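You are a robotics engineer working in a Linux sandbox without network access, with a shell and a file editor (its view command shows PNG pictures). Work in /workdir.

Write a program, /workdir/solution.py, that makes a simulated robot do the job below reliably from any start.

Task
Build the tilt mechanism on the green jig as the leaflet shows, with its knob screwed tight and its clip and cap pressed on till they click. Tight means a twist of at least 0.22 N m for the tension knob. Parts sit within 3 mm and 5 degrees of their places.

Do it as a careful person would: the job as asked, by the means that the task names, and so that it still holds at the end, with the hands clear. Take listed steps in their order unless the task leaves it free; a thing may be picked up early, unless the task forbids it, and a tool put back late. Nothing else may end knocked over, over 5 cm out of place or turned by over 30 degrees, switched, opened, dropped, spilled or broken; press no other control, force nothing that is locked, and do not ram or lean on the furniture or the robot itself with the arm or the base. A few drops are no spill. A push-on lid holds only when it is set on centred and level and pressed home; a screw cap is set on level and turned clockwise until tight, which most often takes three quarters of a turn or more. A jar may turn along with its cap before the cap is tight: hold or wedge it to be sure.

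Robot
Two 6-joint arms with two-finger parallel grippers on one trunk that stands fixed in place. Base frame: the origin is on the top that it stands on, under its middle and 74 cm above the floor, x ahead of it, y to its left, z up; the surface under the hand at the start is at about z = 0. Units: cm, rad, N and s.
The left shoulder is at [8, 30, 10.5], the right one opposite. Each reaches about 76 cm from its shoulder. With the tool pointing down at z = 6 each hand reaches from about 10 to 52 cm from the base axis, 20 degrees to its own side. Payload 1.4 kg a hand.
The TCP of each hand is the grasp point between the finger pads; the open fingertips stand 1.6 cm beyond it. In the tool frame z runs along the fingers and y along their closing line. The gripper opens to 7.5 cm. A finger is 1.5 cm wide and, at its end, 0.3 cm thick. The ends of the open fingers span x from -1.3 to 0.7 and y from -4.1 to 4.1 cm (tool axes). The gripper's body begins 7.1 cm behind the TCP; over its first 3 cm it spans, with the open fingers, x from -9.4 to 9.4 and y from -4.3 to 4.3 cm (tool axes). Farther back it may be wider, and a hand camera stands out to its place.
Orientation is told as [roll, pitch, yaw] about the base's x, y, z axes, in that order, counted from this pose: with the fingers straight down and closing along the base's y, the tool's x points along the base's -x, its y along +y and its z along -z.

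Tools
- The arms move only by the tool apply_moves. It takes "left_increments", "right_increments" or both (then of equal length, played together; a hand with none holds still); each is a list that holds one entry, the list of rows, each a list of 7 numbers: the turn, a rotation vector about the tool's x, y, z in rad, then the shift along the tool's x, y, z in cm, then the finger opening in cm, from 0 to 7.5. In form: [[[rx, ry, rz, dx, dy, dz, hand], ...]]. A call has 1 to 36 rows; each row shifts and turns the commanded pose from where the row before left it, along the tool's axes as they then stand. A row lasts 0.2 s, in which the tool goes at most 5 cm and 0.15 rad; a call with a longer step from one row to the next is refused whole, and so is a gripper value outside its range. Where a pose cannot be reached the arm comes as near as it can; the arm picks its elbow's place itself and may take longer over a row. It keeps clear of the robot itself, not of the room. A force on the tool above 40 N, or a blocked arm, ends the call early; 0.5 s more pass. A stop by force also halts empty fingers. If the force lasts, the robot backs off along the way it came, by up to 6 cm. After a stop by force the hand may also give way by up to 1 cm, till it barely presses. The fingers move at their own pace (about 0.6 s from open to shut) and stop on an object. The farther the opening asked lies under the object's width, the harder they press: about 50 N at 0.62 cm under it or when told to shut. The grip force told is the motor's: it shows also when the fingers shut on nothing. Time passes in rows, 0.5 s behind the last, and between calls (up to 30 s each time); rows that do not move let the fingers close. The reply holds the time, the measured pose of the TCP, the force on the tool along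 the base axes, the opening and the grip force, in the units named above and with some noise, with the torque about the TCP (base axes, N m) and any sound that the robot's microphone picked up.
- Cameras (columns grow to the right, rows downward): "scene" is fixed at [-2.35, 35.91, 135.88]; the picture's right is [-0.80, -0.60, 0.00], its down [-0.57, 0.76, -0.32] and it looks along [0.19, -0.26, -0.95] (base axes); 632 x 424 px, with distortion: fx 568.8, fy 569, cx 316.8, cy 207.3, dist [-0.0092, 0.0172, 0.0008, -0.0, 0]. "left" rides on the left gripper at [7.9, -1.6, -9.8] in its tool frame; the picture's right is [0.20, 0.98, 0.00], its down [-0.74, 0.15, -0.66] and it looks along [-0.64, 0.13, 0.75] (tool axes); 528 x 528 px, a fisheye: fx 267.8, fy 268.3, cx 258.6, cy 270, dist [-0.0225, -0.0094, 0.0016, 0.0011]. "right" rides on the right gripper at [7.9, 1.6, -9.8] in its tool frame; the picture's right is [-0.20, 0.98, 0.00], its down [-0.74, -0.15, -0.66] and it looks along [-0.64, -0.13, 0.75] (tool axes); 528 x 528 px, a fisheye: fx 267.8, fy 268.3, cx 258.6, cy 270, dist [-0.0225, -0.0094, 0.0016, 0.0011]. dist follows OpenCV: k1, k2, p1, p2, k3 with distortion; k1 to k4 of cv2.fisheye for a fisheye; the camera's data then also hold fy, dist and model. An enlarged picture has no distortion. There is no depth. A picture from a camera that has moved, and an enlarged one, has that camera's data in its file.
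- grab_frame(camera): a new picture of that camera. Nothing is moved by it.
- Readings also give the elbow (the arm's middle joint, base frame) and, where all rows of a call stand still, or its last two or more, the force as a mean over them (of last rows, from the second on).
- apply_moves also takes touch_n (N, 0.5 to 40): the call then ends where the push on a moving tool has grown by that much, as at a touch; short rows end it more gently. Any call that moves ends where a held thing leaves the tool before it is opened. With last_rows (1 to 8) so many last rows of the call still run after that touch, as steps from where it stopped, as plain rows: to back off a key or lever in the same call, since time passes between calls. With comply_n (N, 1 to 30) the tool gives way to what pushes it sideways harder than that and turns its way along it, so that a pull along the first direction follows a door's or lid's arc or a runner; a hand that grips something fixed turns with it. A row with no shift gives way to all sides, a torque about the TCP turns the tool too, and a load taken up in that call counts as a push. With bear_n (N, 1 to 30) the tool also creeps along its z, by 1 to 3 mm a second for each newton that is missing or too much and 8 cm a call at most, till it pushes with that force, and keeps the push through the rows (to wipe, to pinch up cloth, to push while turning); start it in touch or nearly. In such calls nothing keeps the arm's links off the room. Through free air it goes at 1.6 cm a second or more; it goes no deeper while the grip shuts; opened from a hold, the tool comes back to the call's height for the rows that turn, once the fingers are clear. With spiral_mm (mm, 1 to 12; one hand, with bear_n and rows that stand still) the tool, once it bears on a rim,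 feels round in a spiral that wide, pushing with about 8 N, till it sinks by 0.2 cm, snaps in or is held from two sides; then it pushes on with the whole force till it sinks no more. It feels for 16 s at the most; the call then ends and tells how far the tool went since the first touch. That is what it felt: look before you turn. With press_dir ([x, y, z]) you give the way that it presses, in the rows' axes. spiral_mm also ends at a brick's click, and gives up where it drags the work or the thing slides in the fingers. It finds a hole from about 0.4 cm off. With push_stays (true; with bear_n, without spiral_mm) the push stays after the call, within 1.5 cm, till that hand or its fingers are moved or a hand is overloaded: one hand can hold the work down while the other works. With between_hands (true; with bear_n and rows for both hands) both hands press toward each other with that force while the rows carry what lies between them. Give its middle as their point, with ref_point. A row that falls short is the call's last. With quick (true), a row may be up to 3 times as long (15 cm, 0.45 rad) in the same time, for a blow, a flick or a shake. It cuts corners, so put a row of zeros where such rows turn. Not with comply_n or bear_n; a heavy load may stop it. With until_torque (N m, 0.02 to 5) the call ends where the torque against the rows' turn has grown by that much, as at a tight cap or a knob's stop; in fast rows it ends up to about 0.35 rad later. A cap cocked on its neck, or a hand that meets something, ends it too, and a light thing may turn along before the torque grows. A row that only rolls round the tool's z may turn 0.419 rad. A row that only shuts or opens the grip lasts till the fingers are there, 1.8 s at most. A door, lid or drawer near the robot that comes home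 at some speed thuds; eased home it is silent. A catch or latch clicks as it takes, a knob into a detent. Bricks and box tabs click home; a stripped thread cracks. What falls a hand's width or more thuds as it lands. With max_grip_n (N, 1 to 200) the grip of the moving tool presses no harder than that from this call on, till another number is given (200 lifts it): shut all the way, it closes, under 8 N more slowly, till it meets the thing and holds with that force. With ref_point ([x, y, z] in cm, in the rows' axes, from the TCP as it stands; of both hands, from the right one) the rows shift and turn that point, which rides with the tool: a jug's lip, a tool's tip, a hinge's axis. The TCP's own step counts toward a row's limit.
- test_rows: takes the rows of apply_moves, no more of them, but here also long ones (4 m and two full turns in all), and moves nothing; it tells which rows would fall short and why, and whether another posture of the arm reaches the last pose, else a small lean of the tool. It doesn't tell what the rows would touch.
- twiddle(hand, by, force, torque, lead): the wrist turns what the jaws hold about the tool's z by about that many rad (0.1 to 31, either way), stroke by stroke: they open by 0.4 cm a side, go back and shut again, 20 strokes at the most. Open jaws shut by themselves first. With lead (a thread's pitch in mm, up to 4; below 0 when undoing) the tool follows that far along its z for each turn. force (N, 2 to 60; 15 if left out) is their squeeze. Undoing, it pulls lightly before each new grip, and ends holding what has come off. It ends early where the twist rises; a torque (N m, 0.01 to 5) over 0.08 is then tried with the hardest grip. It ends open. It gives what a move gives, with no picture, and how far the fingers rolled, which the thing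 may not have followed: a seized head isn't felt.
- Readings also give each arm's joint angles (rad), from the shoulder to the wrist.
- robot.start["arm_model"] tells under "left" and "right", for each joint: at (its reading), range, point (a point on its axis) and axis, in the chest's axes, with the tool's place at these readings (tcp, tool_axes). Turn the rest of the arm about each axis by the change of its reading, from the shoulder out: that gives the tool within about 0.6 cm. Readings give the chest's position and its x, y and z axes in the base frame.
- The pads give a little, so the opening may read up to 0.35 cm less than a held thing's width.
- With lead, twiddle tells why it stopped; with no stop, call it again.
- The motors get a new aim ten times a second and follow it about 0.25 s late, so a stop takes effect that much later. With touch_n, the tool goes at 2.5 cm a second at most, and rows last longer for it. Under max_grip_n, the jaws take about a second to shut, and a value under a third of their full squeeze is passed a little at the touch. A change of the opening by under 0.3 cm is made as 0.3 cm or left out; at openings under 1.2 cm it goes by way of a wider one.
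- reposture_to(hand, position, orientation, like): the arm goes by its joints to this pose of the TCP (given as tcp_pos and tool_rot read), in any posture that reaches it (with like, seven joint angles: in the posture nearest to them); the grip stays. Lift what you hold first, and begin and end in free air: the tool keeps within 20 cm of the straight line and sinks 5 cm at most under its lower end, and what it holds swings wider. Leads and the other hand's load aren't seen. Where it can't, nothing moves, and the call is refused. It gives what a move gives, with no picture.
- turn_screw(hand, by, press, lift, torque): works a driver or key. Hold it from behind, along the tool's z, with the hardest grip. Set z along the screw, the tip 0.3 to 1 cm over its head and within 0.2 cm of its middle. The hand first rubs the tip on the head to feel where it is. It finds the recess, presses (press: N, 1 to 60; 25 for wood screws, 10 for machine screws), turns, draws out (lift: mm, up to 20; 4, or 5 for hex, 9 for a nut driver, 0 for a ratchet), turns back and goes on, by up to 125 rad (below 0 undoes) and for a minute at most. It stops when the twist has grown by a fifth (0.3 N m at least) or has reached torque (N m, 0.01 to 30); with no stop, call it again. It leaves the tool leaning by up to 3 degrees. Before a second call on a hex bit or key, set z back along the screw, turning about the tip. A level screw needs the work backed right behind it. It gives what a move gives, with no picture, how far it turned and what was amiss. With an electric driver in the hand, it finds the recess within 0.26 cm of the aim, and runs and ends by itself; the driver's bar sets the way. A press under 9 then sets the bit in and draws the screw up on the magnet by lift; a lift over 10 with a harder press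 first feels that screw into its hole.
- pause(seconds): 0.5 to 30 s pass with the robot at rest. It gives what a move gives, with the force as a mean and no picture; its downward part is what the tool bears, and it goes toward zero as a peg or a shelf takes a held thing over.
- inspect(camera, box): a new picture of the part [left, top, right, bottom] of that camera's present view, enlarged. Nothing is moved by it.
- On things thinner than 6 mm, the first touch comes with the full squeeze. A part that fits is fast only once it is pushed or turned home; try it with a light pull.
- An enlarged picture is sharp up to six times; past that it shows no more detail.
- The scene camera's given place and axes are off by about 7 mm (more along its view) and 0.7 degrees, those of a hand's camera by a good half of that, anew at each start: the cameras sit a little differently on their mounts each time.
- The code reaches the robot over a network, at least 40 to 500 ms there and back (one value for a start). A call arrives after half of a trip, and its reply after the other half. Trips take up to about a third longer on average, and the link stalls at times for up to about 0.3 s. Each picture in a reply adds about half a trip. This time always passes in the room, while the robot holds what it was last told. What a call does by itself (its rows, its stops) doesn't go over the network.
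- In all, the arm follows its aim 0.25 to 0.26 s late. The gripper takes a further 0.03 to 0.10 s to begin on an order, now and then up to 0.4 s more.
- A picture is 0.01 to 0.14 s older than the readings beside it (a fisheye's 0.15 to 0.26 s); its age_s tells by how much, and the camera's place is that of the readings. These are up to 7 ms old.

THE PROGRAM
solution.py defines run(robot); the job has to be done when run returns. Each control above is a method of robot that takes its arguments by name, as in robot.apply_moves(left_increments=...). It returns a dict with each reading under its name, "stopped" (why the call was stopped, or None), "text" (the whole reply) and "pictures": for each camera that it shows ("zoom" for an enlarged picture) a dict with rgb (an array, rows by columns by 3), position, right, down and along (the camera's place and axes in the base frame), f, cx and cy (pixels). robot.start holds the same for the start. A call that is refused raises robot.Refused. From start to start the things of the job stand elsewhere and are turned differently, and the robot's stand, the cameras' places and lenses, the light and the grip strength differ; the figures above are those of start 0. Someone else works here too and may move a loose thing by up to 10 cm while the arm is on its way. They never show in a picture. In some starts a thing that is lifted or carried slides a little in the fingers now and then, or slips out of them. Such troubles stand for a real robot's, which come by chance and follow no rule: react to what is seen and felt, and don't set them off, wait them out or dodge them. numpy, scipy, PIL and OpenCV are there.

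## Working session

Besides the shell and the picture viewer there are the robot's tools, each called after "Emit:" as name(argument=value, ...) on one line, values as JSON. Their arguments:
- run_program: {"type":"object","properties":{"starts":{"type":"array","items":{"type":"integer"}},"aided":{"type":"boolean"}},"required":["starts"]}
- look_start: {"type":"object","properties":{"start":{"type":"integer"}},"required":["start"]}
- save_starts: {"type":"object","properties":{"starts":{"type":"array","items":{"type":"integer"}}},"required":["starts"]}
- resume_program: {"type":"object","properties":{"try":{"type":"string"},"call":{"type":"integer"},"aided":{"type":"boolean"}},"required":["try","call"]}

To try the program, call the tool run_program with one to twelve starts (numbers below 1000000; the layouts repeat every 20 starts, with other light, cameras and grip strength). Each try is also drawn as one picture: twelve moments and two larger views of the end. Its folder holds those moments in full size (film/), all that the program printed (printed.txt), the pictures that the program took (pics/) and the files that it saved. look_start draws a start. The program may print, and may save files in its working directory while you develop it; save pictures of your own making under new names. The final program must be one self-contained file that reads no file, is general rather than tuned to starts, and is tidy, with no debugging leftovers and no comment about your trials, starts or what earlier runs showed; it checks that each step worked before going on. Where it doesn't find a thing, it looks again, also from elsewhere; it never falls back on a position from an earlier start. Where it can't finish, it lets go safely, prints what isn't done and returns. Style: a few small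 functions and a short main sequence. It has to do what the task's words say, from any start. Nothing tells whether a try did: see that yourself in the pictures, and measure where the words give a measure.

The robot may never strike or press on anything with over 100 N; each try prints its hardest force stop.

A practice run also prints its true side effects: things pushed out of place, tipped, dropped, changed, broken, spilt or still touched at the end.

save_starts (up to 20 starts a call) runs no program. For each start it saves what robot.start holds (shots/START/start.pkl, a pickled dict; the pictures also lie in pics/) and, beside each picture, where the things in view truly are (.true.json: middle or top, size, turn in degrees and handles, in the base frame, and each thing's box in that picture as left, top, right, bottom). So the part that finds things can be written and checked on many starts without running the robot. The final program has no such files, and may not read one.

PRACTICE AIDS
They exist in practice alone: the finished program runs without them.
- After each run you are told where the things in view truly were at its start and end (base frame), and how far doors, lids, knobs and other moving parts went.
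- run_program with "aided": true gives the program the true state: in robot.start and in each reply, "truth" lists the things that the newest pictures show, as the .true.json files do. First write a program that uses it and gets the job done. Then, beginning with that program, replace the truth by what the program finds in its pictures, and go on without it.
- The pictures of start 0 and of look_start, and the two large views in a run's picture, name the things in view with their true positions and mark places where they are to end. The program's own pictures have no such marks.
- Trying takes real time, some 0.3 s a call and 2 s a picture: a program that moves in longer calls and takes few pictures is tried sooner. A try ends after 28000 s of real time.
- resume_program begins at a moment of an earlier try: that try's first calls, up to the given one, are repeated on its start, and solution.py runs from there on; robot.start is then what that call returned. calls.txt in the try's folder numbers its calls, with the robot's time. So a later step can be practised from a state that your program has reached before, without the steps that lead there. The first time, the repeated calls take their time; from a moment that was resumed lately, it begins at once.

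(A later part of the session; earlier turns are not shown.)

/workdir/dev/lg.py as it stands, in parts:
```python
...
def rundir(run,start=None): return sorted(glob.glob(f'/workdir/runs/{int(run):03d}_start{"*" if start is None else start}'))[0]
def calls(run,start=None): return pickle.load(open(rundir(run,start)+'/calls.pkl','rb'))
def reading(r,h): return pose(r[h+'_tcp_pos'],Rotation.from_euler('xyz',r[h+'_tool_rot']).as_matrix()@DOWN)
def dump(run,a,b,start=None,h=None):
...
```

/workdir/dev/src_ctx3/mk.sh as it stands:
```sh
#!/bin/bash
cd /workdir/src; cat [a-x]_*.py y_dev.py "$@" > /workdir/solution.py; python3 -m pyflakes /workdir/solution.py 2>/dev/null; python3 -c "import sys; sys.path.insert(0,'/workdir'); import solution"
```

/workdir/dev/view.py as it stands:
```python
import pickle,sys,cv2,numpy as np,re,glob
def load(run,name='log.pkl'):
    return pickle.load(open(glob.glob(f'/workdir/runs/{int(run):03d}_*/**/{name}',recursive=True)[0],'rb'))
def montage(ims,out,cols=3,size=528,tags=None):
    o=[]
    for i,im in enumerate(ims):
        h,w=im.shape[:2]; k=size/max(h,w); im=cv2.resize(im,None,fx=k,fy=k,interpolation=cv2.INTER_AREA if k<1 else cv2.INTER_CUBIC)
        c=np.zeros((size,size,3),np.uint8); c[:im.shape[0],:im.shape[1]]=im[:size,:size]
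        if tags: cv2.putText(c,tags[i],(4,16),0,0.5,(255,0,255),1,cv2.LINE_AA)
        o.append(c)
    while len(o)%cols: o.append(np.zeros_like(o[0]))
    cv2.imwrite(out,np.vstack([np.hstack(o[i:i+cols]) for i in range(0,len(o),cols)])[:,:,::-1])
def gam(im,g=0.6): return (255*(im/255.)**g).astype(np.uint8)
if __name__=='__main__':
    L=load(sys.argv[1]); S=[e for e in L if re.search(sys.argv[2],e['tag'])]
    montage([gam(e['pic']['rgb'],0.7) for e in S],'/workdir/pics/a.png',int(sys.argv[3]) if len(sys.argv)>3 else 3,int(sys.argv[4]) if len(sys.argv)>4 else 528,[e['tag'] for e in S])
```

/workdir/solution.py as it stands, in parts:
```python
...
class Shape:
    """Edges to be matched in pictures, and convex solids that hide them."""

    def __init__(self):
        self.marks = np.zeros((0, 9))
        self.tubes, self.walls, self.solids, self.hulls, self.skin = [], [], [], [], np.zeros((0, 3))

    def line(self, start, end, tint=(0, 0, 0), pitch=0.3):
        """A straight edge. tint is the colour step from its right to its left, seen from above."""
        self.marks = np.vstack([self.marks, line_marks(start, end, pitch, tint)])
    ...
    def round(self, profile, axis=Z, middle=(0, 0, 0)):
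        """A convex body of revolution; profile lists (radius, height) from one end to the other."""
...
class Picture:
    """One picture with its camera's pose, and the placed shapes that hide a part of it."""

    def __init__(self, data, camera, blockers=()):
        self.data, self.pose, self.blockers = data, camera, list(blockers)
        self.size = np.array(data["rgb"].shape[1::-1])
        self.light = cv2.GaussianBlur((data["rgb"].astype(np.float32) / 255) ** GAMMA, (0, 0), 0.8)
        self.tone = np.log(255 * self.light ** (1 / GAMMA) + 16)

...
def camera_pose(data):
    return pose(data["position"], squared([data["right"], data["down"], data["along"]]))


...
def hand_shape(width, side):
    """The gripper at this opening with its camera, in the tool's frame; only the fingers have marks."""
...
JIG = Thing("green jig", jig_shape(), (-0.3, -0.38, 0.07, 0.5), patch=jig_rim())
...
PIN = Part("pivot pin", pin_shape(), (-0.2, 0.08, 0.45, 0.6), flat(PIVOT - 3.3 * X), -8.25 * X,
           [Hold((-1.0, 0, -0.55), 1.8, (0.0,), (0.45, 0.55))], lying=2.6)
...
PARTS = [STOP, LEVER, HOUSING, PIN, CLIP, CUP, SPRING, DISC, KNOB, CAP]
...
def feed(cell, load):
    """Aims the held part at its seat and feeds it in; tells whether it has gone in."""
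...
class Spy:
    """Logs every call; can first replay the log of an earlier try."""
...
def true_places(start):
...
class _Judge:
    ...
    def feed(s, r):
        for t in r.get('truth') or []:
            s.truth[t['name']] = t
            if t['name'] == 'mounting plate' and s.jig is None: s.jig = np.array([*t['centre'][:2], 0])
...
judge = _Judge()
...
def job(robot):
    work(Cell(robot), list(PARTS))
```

View /workdir/pics/a.png

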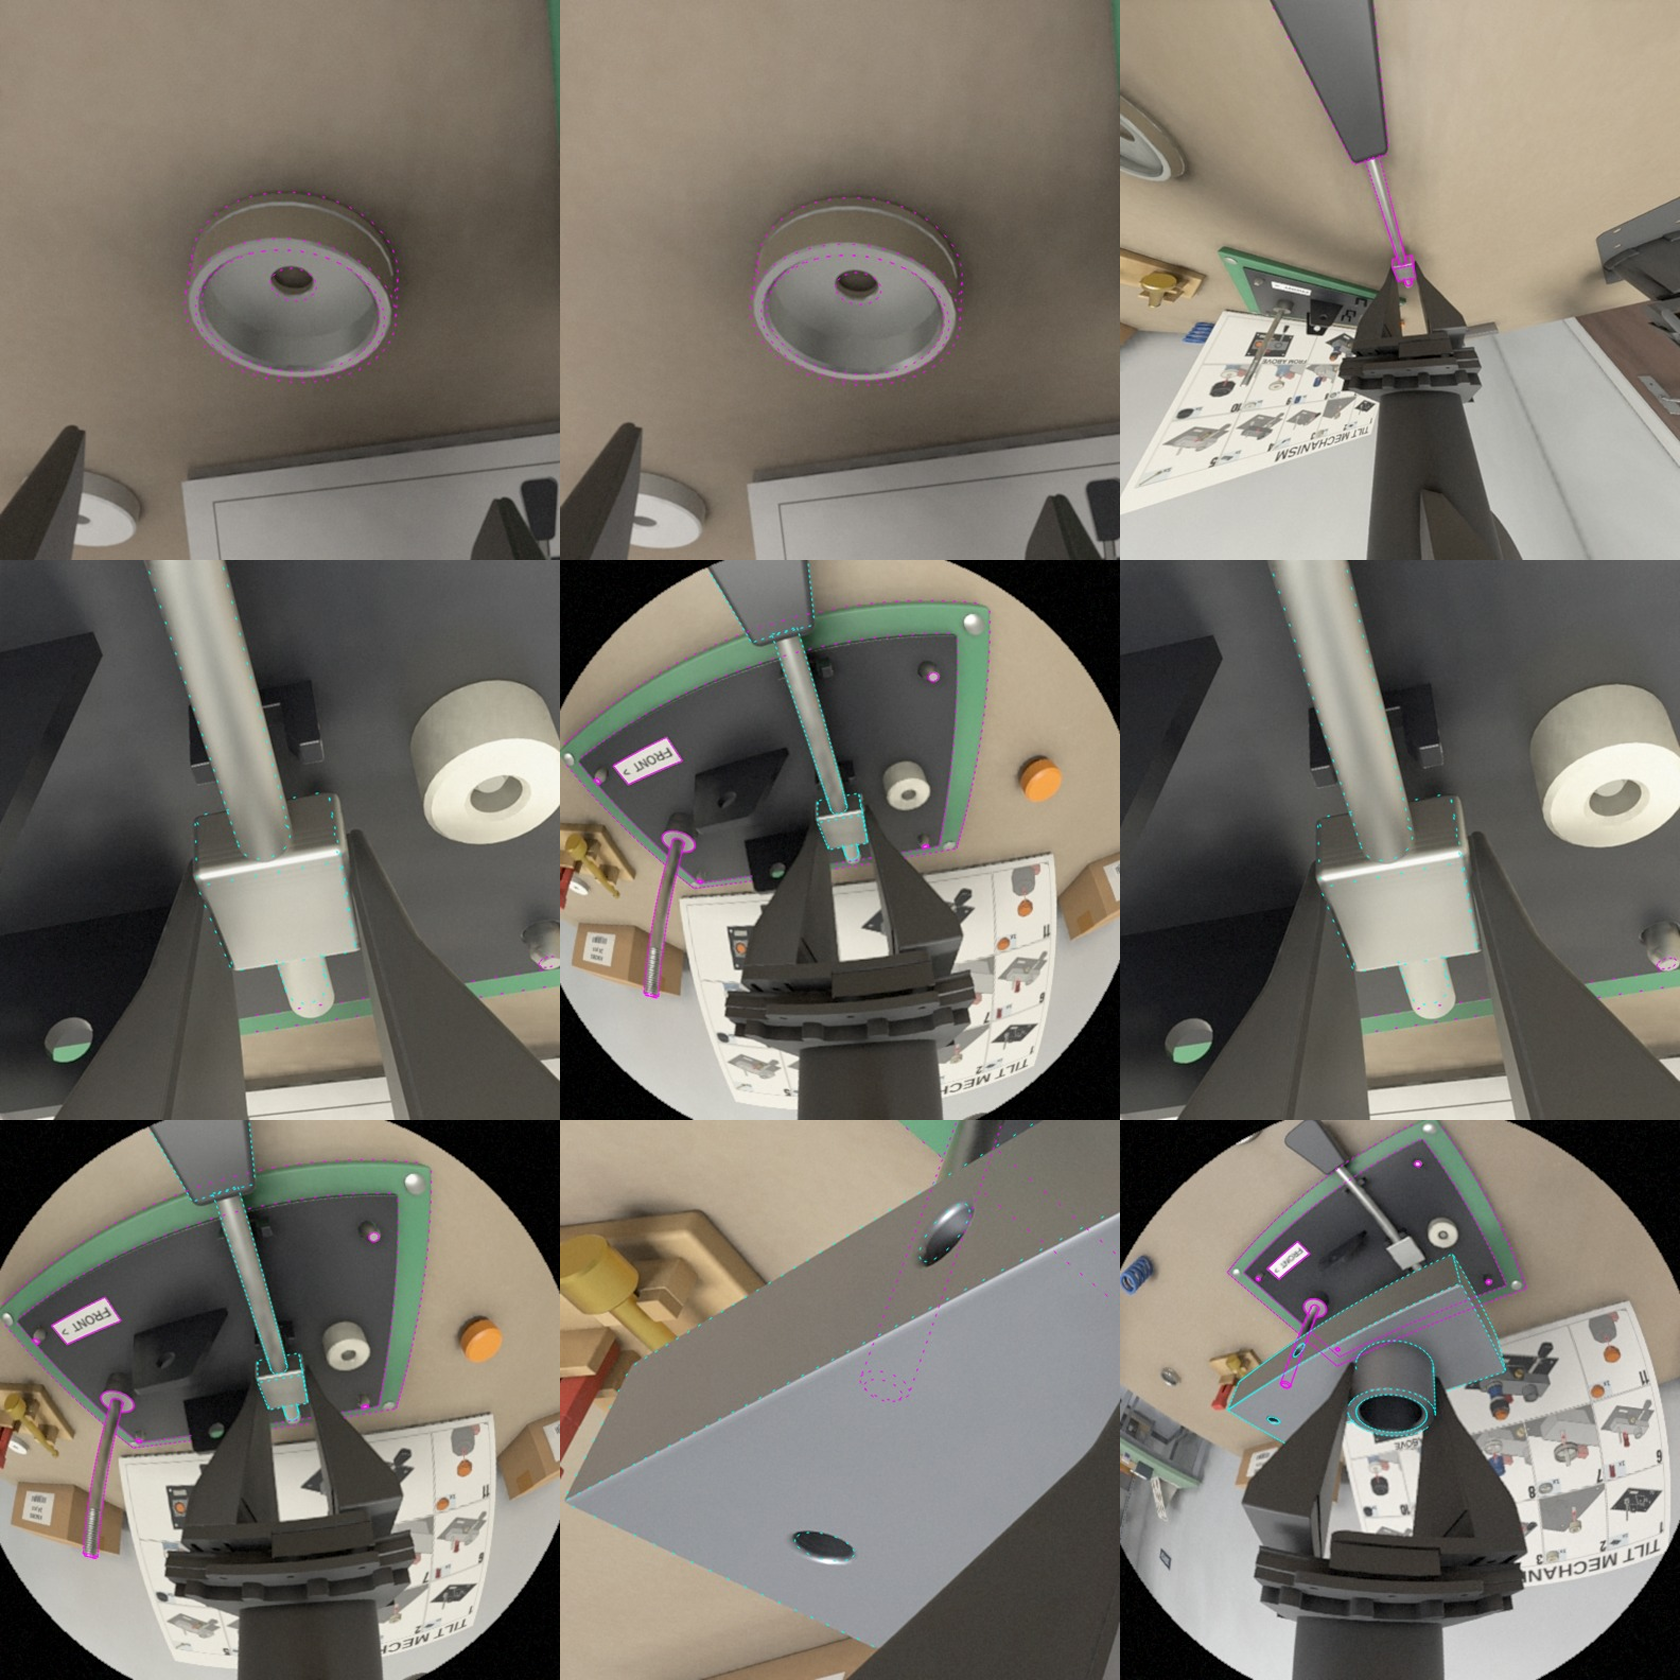

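```bash
cd /workdir/dev; cat > cap.py <<'EOF'
"""cap.py RUN START: replays a run with its own solution.py and stores every locate/refine top-level call"""
import sys,glob,pickle,importlib.util,os,numpy as np,inspect
d=sorted(glob.glob(f'/workdir/runs/{int(sys.argv[1]):03d}_start{sys.argv[2]}'))[0]
os.makedirs('/tmp/w'+sys.argv[2],exist_ok=True); os.chdir('/tmp/w'+sys.argv[2])
spec=importlib.util.spec_from_file_location('old',d+'/solution.py'); O=importlib.util.module_from_spec(spec); sys.modules['old']=O; spec.loader.exec_module(O)
O.show=lambda *a:None; O.checkpoint=lambda *a:None; O.note=lambda *a:None
names={id(t.shape):t.name for t in O.PARTS+[O.JIG]}; out=[]
def pack(pics):
    r=[]
    for p in pics:
        idx=[i for i,e in enumerate(O._LOG) if e[2].get('pictures') and any(q.get('f')==p.data['f'] and q.get('cx')==p.data['cx'] and np.array_equal(q['position'],p.data['position']) for q in e[2]['pictures'].values())][-1]
        r.append((idx,p.pose,p.blockers[0][1] if p.blockers else None))
    return r
def wrap(fn):
    def f(shape,pics,frame,spread,*a,**k):
        fit=fn(shape,pics,frame,spread,*a,**k); who=inspect.stack()[1].function
        if who=='<genexpr>': who=inspect.stack()[2].function
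        if who!='locate' and id(shape) in names:
            bl=k.get('blockers',a[1] if fn.__name__=='refine' and len(a)>1 else a[2] if len(a)>2 else ())
            out.append(dict(call=len(O._LOG),who=who,fn=fn.__name__,name=names[id(shape)],pics=pack(pics),guess=frame,spread=spread,fit=fit.pose,share=fit.share,known=[(names[id(s)],T) for s,T in bl if id(s) in names],truth=dict(O.judge.truth),jig=O.judge.jig))
        return fit
    return f
O.locate=wrap(O.locate); O.refine=wrap(O.refine)
class Rb:
    start=None
    def __getattr__(s,n): raise SystemExit
rb=Rb(); rb.Refused=Exception
spy=O.Spy(rb,d+'/calls.pkl',10**6); rb.start=spy.start; O.judge.feed(spy.start)
try: O.job(spy)
except (SystemExit,AssertionError) as e: print('ended',len(O._LOG),repr(e))
pickle.dump(out,open(d+'/fits.pkl','wb')); print(len(out),len(O._LOG),len(spy.old))
EOF
cat > fx.py <<'EOF'
from lg import *
from view import montage
import functools
S.note=lambda *a:None; S.show=lambda *a:None
TH={t.name:t for t in PARTS+[JIG]}
@functools.lru_cache(4)
def cached(run,s): return calls(run,s)[1]
def fits(run,s,name=None,who=None):
    return [dict(e,run=run,start=s) for e in pickle.load(open(rundir(run,s)+'/fits.pkl','rb')) if (name is None or name in e['name']) and (who is None or e['who'] in who.split())]
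def pictures(e):
    L=cached(e['run'],e['start']); out=[]
    for i,cam,tool in e['pics']:
        n,kw,r=L[i]; p=dict(list(r['pictures'].values())[0]); p['rgb']=cv2.imdecode(p['rgb'],1); h=kw['camera']
        w=[q[2][h+'_grip_width'] for q in L[:i+1] if h+'_grip_width' in q[2]][-1] if tool is not None else 0
        out.append(Picture(p,cam,[(hand_shape(round(w,1),1 if h=='left' else -1),tool)] if tool is not None else []))
    return out
def known(e): return [(TH[n].shape,T) for n,T in e['known']]
def true_pose(e,name=None):
    t=e['truth'][name or e['name']]; th=TH[t['name']]
    T=true_places(dict(truth=[t,dict(name='mounting plate',centre=e['jig'])]))[1][th]
    T[2,3]=t['foot_top_z'][0] if th is not PIN else t['centre'][2]
    return T
fmt=S._fmt
EOF
(python3 cap.py 20 110; python3 cap.py 20 106) & (python3 cap.py 20 102; python3 cap.py 20 118); wait
```

```text
242 938 938
the spring cup keeps turning up elsewhere
the spring cup keeps turning up elsewhere
the spring cup keeps turning up elsewhere
Stopped: the spring cup keeps turning up elsewhere. Not fitted: spring cup, tension spring, thrust disc, tension knob, knob cap.
217 700 700
no hand can take the height lever where it lies
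no hand can take the height lever where it lies
no hand can take the height lever where it lies
Stopped: no hand can take the height lever where it lies. Not fitted: height lever, rocker housing, pivot pin, pin clip, spring cup, tension spring, thrust disc, tension knob, knob cap.
46 134 134
the height lever doesn't go into its seat
the height lever doesn't go into its seat
the height lever doesn't go into its seat
Stopped: the height lever doesn't go into its seat. Not fitted: height lever, rocker housing, pivot pin, pin clip, spring cup, tension spring, thrust disc, tension knob, knob cap.
204 650 650
```

```bash
cd /workdir/src; wc -l *.py; cat mk.sh; cat a_geo.py b_vis.py
```

```text
   84 a_geo.py
  324 b_vis.py
  197 c_models.py
  184 d_arm.py
   98 e_find.py
  134 f_plan.py
  189 g_cell.py
  191 h_hand.py
  173 i_job.py
   97 y_dev.py
    2 z_all.py
    4 z_survey.py
 1677 total
#!/bin/bash
cd /workdir/src; cat [a-x]_*.py y_dev.py "$@" > /workdir/solution.py; python3 -m pyflakes /workdir/solution.py 2>/dev/null; python3 -c "import sys; sys.path.insert(0,'/workdir'); import solution"
"""Builds the chair tilt mechanism on the green jig, with both arms and model-based vision.

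Lengths are in cm, angles in rad. A pose is a 4 x 4 matrix. Once the jig is found, all poses
are told in its frame: the origin on the table under its middle, x away from the robot, z up.
"""
import functools
import itertools

import cv2
import numpy as np
from scipy.optimize import least_squares
from scipy.spatial import ConvexHull
from scipy.spatial.transform import Rotation

inv = np.linalg.inv
norm = np.linalg.norm
X, Y, Z = np.eye(3)
DOWN = np.diag([-1.0, 1.0, -1.0])


class Trouble(Exception):
    """A step did not work out."""


# ---------------------------------------------------------------- poses

def rot(vector):
    return cv2.Rodrigues(np.asarray(vector, float))[0]


def rotvec(frames):
    return Rotation.from_matrix(frames[..., :3, :3]).as_rotvec()


def pose(place=(0, 0, 0), axes=np.eye(3)):
    result = np.eye(4)
    result[:3, :3], result[:3, 3] = axes, place
    return result


def flat(place=(0, 0, 0), yaw=0.0):
    return pose(place, rot(Z * yaw))


def carry(frame, points):
    return np.asarray(points, float) @ frame[:3, :3].T + frame[:3, 3]


def shifted(frames, shift):
    result = np.array(frames)
    result[..., :3, 3] += shift
    return result


def nudged(frame, step):
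    """The pose turned by step[:3] about its own origin and shifted by step[3:], in the outer axes."""
    return pose(frame[:3, 3] + step[3:], rot(step[:3]) @ frame[:3, :3])


def gap(start, goal):
    """The step that nudges start into goal."""
    turn = rotvec(goal[..., :3, :3] @ np.swapaxes(start[..., :3, :3], -1, -2))
    return np.concatenate([turn, goal[..., :3, 3] - start[..., :3, 3]], axis=-1)


def heading(frame):
    return np.arctan2(frame[1, 0] - frame[0, 1], frame[0, 0] + frame[1, 1])


def wrap(angle, period=2 * np.pi):
    return (angle + period / 2) % period - period / 2


def squared(columns):
    """The rotation nearest to these three axes."""
    left, _, right = np.linalg.svd(np.transpose(columns))
    return left @ right


def hand_pose(place, yaw=0.0, lean=0.0):
    """A tool pose whose fingers point down, leaning ahead about their closing line."""
    return pose(place, rot(Z * yaw) @ rot(-Y * lean) @ DOWN)


# ---------------------------------------------------------------- shapes

class Shape:
    """Edges to be matched in pictures, and convex solids that hide them."""

    def __init__(self):
        self.marks = np.zeros((0, 9))
        self.tubes, self.walls, self.solids, self.hulls, self.skin = [], [], [], [], np.zeros((0, 3))

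    def line(self, start, end, tint=(0, 0, 0), pitch=0.3):
        """A straight edge. tint is the colour step from its right to its left, seen from above."""
        self.marks = np.vstack([self.marks, line_marks(start, end, pitch, tint)])
        return self

    def loop(self, points, tint=(0, 0, 0), pitch=0.3):
        for start, end in zip(points, np.roll(points, -1, axis=0)):
            self.line(start, end, tint, pitch)
        return self

    def ring(self, middle, radius, axis=Z, tint=(0, 0, 0)):
        count = int(np.clip(radius * 32, 10, 48))
        spokes = circle(axis, count)
        marks = np.c_[middle + radius * spokes, np.cross(axis, spokes), np.tile(tint, (count, 1))]
        self.marks = np.vstack([self.marks, marks])
        return self

    def tube(self, start, end, radius):
        """A cylinder's side, whose outline depends on where it is seen from."""
        self.tubes.append((start, end, radius))
        return self

    def slab(self, outline, low, high, tint, pitch=0.5):
        """A slab of which only the outline shows: the foot of each wall that faces the eye, else its top."""
        for start, end in zip(outline, np.roll(outline, -1, axis=0)):
            self.walls.append([line_marks((*start, z), (*end, z), pitch, tint) for z in (low, high)])
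        return self

    def solid(self, points):
        hull = ConvexHull(points)
        self.solids.append(np.unique(hull.equations.round(6), axis=0))
        self.hulls.append(hull.points)
        sides = {tuple(sorted(pair)) for corners in hull.simplices for pair in itertools.combinations(corners, 2)}
        skin = np.vstack([hull.points] + [line_marks(*hull.points[list(side)], 1.0)[:, :3] for side in sorted(sides)])
        self.skin = np.vstack([self.skin, skin[np.unique(skin.round(), axis=0, return_index=True)[1]]])
        return self

    def block(self, xs, ys, zs):
        return self.solid(np.array(list(itertools.product(xs, ys, zs)), float))

    def prism(self, outline, low, high):
        """An upright convex prism with all its edges."""
        bottom, top = (np.c_[outline, np.full(len(outline), z)] for z in (low, high))
        for start, end in zip(bottom, top):
            self.line(start, end)
        return self.loop(bottom).loop(top).solid(np.vstack([bottom, top]))

    def round(self, profile, axis=Z, middle=(0, 0, 0)):
        """A convex body of revolution; profile lists (radius, height) from one end to the other."""
        stations = [(radius, middle + axis * height) for radius, height in profile]
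        for radius, place in stations:
            self.ring(place, radius, axis)
        for (radius, start), (next_radius, end) in zip(stations, stations[1:]):
            if abs(radius - next_radius) < 0.01:
                self.tube(start, end, radius)
        return self.solid(np.vstack([place + radius * circle(axis, 16) for radius, place in stations]))

    def edges(self, eye):
        """The marks, with the outlines of the round bodies as they are seen from eye."""
        marks = [self.marks]
        for foot, top in self.walls:
            marks.append(foot if np.cross(foot[0, 3:6], Z) @ (eye - foot[0, :3]) > 0 else top)
        for start, end, radius in self.tubes:
            axis = (end - start) / norm(end - start)
            toward = eye - start - axis * (axis @ (eye - start))
            share = min(radius / norm(toward), 0.99)
            toward /= norm(toward)
            for side in (-1, 1):
                out = radius * (share * toward + side * np.sqrt(1 - share ** 2) * np.cross(axis, toward))
                marks.append(line_marks(start + out, end + out, 0.2))
        return np.vstack(marks)

    def distance(self, points):
        """About how far these points lie outside the solids."""
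        return np.min([(points @ faces[:, :3].T + faces[:, 3]).max(axis=-1) for faces in self.solids], axis=0)

    def hides(self, eye, points, margin):
        """Which points lie behind a solid that is grown by margin."""
        hidden = np.zeros(len(points), bool)
        for faces in self.solids:
            outside = points @ faces[:, :3].T + faces[:, 3] - margin
            rate = (eye - points) @ faces[:, :3].T
            rate[np.abs(rate) < 1e-9] = 1e-9
            cross = -outside / rate
            enter = np.where(rate < 0, cross, 0).max(axis=1, initial=0)
            leave = np.where(rate > 0, cross, 1).min(axis=1, initial=1)
            hidden |= enter < leave
        return hidden


def circle(axis, count):
    first = np.cross(axis, Y if abs(axis[1]) < 0.9 else X)
    angles = (np.arange(count)[:, None] + 0.5) * 2 * np.pi / count
    return np.cos(angles) * first + np.sin(angles) * np.cross(axis, first)


def line_marks(start, end, pitch, tint=(0, 0, 0)):
    along = np.subtract(end, start, dtype=float)
    count = max(1, int(norm(along) / pitch))
    places = start + along * (np.arange(count)[:, None] + 0.5) / count
    return np.c_[places, np.tile(np.r_[along / norm(along), tint], (count, 1))]


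def rectangle(x, y, half_x, half_y, z=None):
    corners = np.array([(1, -1), (1, 1), (-1, 1), (-1, -1)]) * (half_x, half_y) + (x, y)
    return corners if z is None else np.c_[corners, np.full(4, z)]


# ---------------------------------------------------------------- pictures

GAMMA = 1.6


class Picture:
    """One picture with its camera's pose, and the placed shapes that hide a part of it."""

    def __init__(self, data, camera, blockers=()):
        self.data, self.pose, self.blockers = data, camera, list(blockers)
        self.size = np.array(data["rgb"].shape[1::-1])
        self.light = cv2.GaussianBlur((data["rgb"].astype(np.float32) / 255) ** GAMMA, (0, 0), 0.8)
        self.tone = np.log(255 * self.light ** (1 / GAMMA) + 16)

    def pixels(self, points):
        local = (np.reshape(points, (-1, 3)) - self.pose[:3, 3]) @ self.pose[:3, :3]
        return lens_pixels(self.data, local)

    def shows(self, pixels, border=3):
        inside = ((pixels > border) & (pixels < self.size - 1 - border)).all(axis=-1)
        if self.data.get("model") == "fisheye":
            inside &= norm(pixels - self.size / 2, axis=-1) < 0.535 * self.size[0] - border
        return inside

    def scale(self, point):
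        """Pixels to the cm at this point."""
        ray = point - self.pose[:3, 3]
        depth = norm(ray) if self.data.get("model") == "fisheye" else ray @ self.pose[:3, 2]
        return self.data["f"] / max(depth, 1.0)

    def outline(self, shape, frame, blockers=()):
        """The shape's visible marks, their pixels and their normals in the picture."""
        eye = carry(inv(frame), self.pose[:3, 3])
        marks = shape.edges(eye)
        marks = marks[~shape.hides(eye, marks[:, :3], -0.045)]
        points = carry(frame, marks[:, :3])
        pixels = self.pixels(points)
        along = self.pixels(points + 0.02 * marks[:, 3:6] @ frame[:3, :3].T) - pixels
        length = norm(along, axis=1)
        good = self.shows(pixels) & (length > 0.005 * self.scale(frame[:3, 3]))
        for other, place in self.blockers + list(blockers):
            back = inv(place)
            good &= ~other.hides(carry(back, self.pose[:3, 3]), carry(back, points), 0.03)
        normals = np.c_[along[:, 1], -along[:, 0]] / np.maximum(length, 1e-9)[:, None]
        return marks[good], pixels[good], normals[good]

    def find_edges(self, pixels, normals, tints, reach):
        """Offset and strength of the best edge within reach of each pixel, along its normal."""
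        step = max(0.5, reach / 12)
        offsets = np.arange(-reach - 3 * step, reach + 3.01 * step, step)
        across = pixels[:, None] + offsets[None, :, None] * normals[:, None]
        along = np.c_[-normals[:, 1], normals[:, 0]][:, None]
        light = sum(sample(self.light, across + side * along) for side in (-2, 0, 2)) / 3
        tone = np.log(255 * light ** (1 / GAMMA) + 16)
        change, offsets = tone[:, 3:] - tone[:, :-3], (offsets[3:] + offsets[:-3]) / 2
        strength = np.where(tints.any(axis=1)[:, None], np.einsum("nsc,nc->ns", change, tints), norm(change, axis=2))
        slope = norm(light[:, 3:] - light[:, :-3], axis=2)
        before, here, after = slope[:, :-2], slope[:, 1:-1], slope[:, 2:]
        peak = np.where((here > before) & (here >= after), np.maximum(strength[:, 1:-1], 0), 0)
        rows = np.arange(len(pixels))
        best = np.argmax(np.sqrt(peak) * np.exp(-(offsets[1:-1] / reach) ** 2), axis=1)
        before, here, after = before[rows, best], here[rows, best], after[rows, best]
        fine = np.clip(0.5 * (before - after) / np.minimum(before - 2 * here + after, -1e-6), -0.5, 0.5)
        return offsets[1:-1][best] + fine * step, peak[rows, best]


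def shoot(robot, name, camera, point, radius, blockers=()):
    """A new picture of the camera that stands at this pose: the whole one, or enlarged around a point."""
    if point is None:
        return Picture(robot.grab_frame(camera=name)["pictures"][name], camera, blockers)
    lens, local = robot.start["pictures"][name], carry(inv(camera), [point])
    size = np.array(lens["rgb"].shape[1::-1])
    half = np.clip(lens["f"] * radius / norm(local), size.min() / 12, size.min() / 3)
    middle = np.clip(lens_pixels(lens, local)[0], half, size - half)
    box = np.r_[middle - half, middle + half].round().astype(int).tolist()
    return Picture(robot.inspect(camera=name, box=box)["pictures"]["zoom"], camera, blockers)


def camera_pose(data):
    return pose(data["position"], squared([data["right"], data["down"], data["along"]]))


def lens_pixels(lens, local):
    """Pixels of points that are given in the camera's axes."""
    k = lens.get("dist", np.zeros(5))
    if lens.get("model") == "fisheye":
        radius = norm(local[:, :2], axis=1) + 1e-9
        angle = np.arctan2(radius, local[:, 2])
        stretch = angle * np.polyval([k[3], k[2], k[1], k[0], 1], np.minimum(angle, 1.3) ** 2) / radius
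        plane = local[:, :2] * stretch[:, None]
    else:
        plane = local[:, :2] / np.maximum(local[:, 2:], 0.01)
        square = np.minimum((plane ** 2).sum(axis=1, keepdims=True), 1.0)
        plane = plane * (1 + k[0] * square + k[1] * square ** 2) + 2 * plane * (plane @ [[k[3]], [k[2]]]) \
            + square * [k[3], k[2]]
    return plane * [lens["f"], lens.get("fy", lens["f"])] + [lens["cx"], lens["cy"]]


def sample(image, pixels):
    return cv2.remap(image, pixels.astype(np.float32), None, cv2.INTER_LINEAR, borderMode=cv2.BORDER_REPLICATE)


# ---------------------------------------------------------------- fitting shapes to pictures

class Fit:
    """A fitted pose, the share of the visible marks that lie on edges, and the pose's covariance."""

    def __init__(self, frame, share=0.0, count=0, covariance=np.eye(6)):
        self.pose, self.share, self.count, self.covariance = frame, share, count, covariance


def merit(fit):
    return fit.count * fit.share


def refine(shape, pictures, frame, spread, reaches, blockers=(), anchor=None):
    """Moves the shape's edges onto the pictures' edges; spread is the pose's uncertainty about anchor."""
    anchor = frame if anchor is None else anchor
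    spread = np.asarray(spread, float)
    prior = np.diag(spread ** -2.0) if spread.ndim == 1 else inv(spread)
    for reach in reaches:
        matches = []
        for picture in pictures:
            marks, pixels, normals = picture.outline(shape, frame, blockers)
            if len(marks):
                window = max(2.0, reach * picture.scale(frame[:3, 3]))
                offsets, strength = picture.find_edges(pixels, normals, marks[:, 6:], window)
                weight = np.clip((strength - 0.015) / 0.06, 0, 1)
                matches.append((picture, marks[:, :3], pixels + offsets[:, None] * normals, normals, weight, window))
        if not matches:
            return Fit(frame)
        for _ in range(3):
            normal, pull, hits = prior.copy(), -prior @ gap(anchor, frame), []
            for picture, points, targets, normals, weight, window in matches:
                def misses(step):
                    return ((picture.pixels(carry(nudged(frame, step), points)) - targets) * normals).sum(axis=1)
                miss = misses(np.zeros(6))
                slopes = np.array([(misses(step) - miss) / 1e-4 for step in 1e-4 * np.eye(6)]).T
                slack = max(0.6, 0.3 * window)
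                trust = weight / (1 + (miss / slack) ** 2) ** 2 / (3 * slack) ** 2
                normal += slopes.T @ (slopes * trust[:, None])
                pull -= slopes.T @ (miss * trust)
                hits.append(weight * (np.abs(miss) < max(1.0, 0.025 * picture.scale(frame[:3, 3]))))
            frame = nudged(frame, np.linalg.solve(normal, pull))
    hits = np.concatenate(hits)
    return Fit(frame, hits.mean(), hits.sum(), inv(normal))


def slide(shape, picture, frames, reach, blockers=(), keep=3):
    """Slides each pose's outline over the picture by up to reach; the best matches, best first."""
    place = frames[0][:3, 3]
    shrink = min(1.0, max(12.0, 25.0 / reach) / picture.scale(place))
    tone = cv2.resize(picture.tone, None, fx=shrink, fy=shrink, interpolation=cv2.INTER_AREA)
    span = int(reach * picture.scale(place) * shrink) + 1
    maps = np.pad(edge_maps(tone), ((0, 0), (span + 1,) * 2, (span + 1,) * 2))
    found = []
    for frame in frames:
        marks, pixels, normals = picture.outline(shape, frame, blockers)
        if len(marks) < 10:
            continue
        votes = np.zeros((2 * span + 1,) * 2, np.float32)
        cells = np.round((pixels + 0.5) * shrink + 0.5).astype(int)
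        for (column, row), way in zip(cells, way_index(normals)):
            votes += maps[way, row:row + 2 * span + 1, column:column + 2 * span + 1]
        row, column = np.unravel_index(np.argmax(votes), votes.shape)
        shift = np.array([column - span, row - span]) / shrink
        found.append((votes.max() / len(marks), dragged(picture, frame, carry(frame, marks[:, :3].mean(axis=0)), shift)))
    return [frame for _, frame in sorted(found, key=lambda item: -item[0])[:keep]]


def dragged(picture, frame, point, shift):
    """The pose moved across the line of sight so that point shifts by these pixels."""
    ray = point - picture.pose[:3, 3]
    goal, move = picture.pixels(point)[0] + shift, np.zeros(3)
    for _ in range(3):
        here = picture.pixels(point + move)[0]
        slopes = (picture.pixels(point + move + 0.01 * np.eye(3)) - here).T / 0.01
        move += np.linalg.solve(np.vstack([slopes, ray]), np.r_[goal - here, 0])
    return shifted(frame, move)


def edge_maps(tone):
    """For each of eight directions, how clearly an edge runs across it, from 0 to 1."""
    across, down = (cv2.Sobel(tone, cv2.CV_32F, *order) / 8 for order in ((1, 0), (0, 1)))
    total = np.sqrt((across ** 2 + down ** 2).sum(axis=2)) + 1e-6
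    maps = []
    for angle in np.arange(8) * np.pi / 8:
        part = norm(across * np.cos(angle) + down * np.sin(angle), axis=2)
        maps.append(part / (part + 0.05) * (part / total) ** 6)
    return np.array([cv2.GaussianBlur(one, (0, 0), 0.6) for one in maps], np.float32)


def way_index(normals):
    return np.round(np.arctan2(normals[:, 1], normals[:, 0]) * 8 / np.pi).astype(int) % 8


def locate(shape, pictures, guess, spread, reach, turns=(0.0,), blockers=()):
    """Searches the first picture within reach of the guess, then fits the shape to all pictures."""
    ray = guess[:3, 3] - pictures[0].pose[:3, 3]
    depth = 0.6 * reach * ray / norm(ray)
    starts = [shifted(guess, way * depth) @ flat(yaw=turn) for way in (0, -1, 1) for turn in turns]
    starts = [guess] + slide(shape, pictures[0], starts, reach, blockers)
    reaches = [max(0.05, min(reach / 4, 1.0) * 0.65 ** step) for step in range(7)]
    return max((refine(shape, pictures, start, spread, reaches, blockers, guess) for start in starts),
               key=merit)
```

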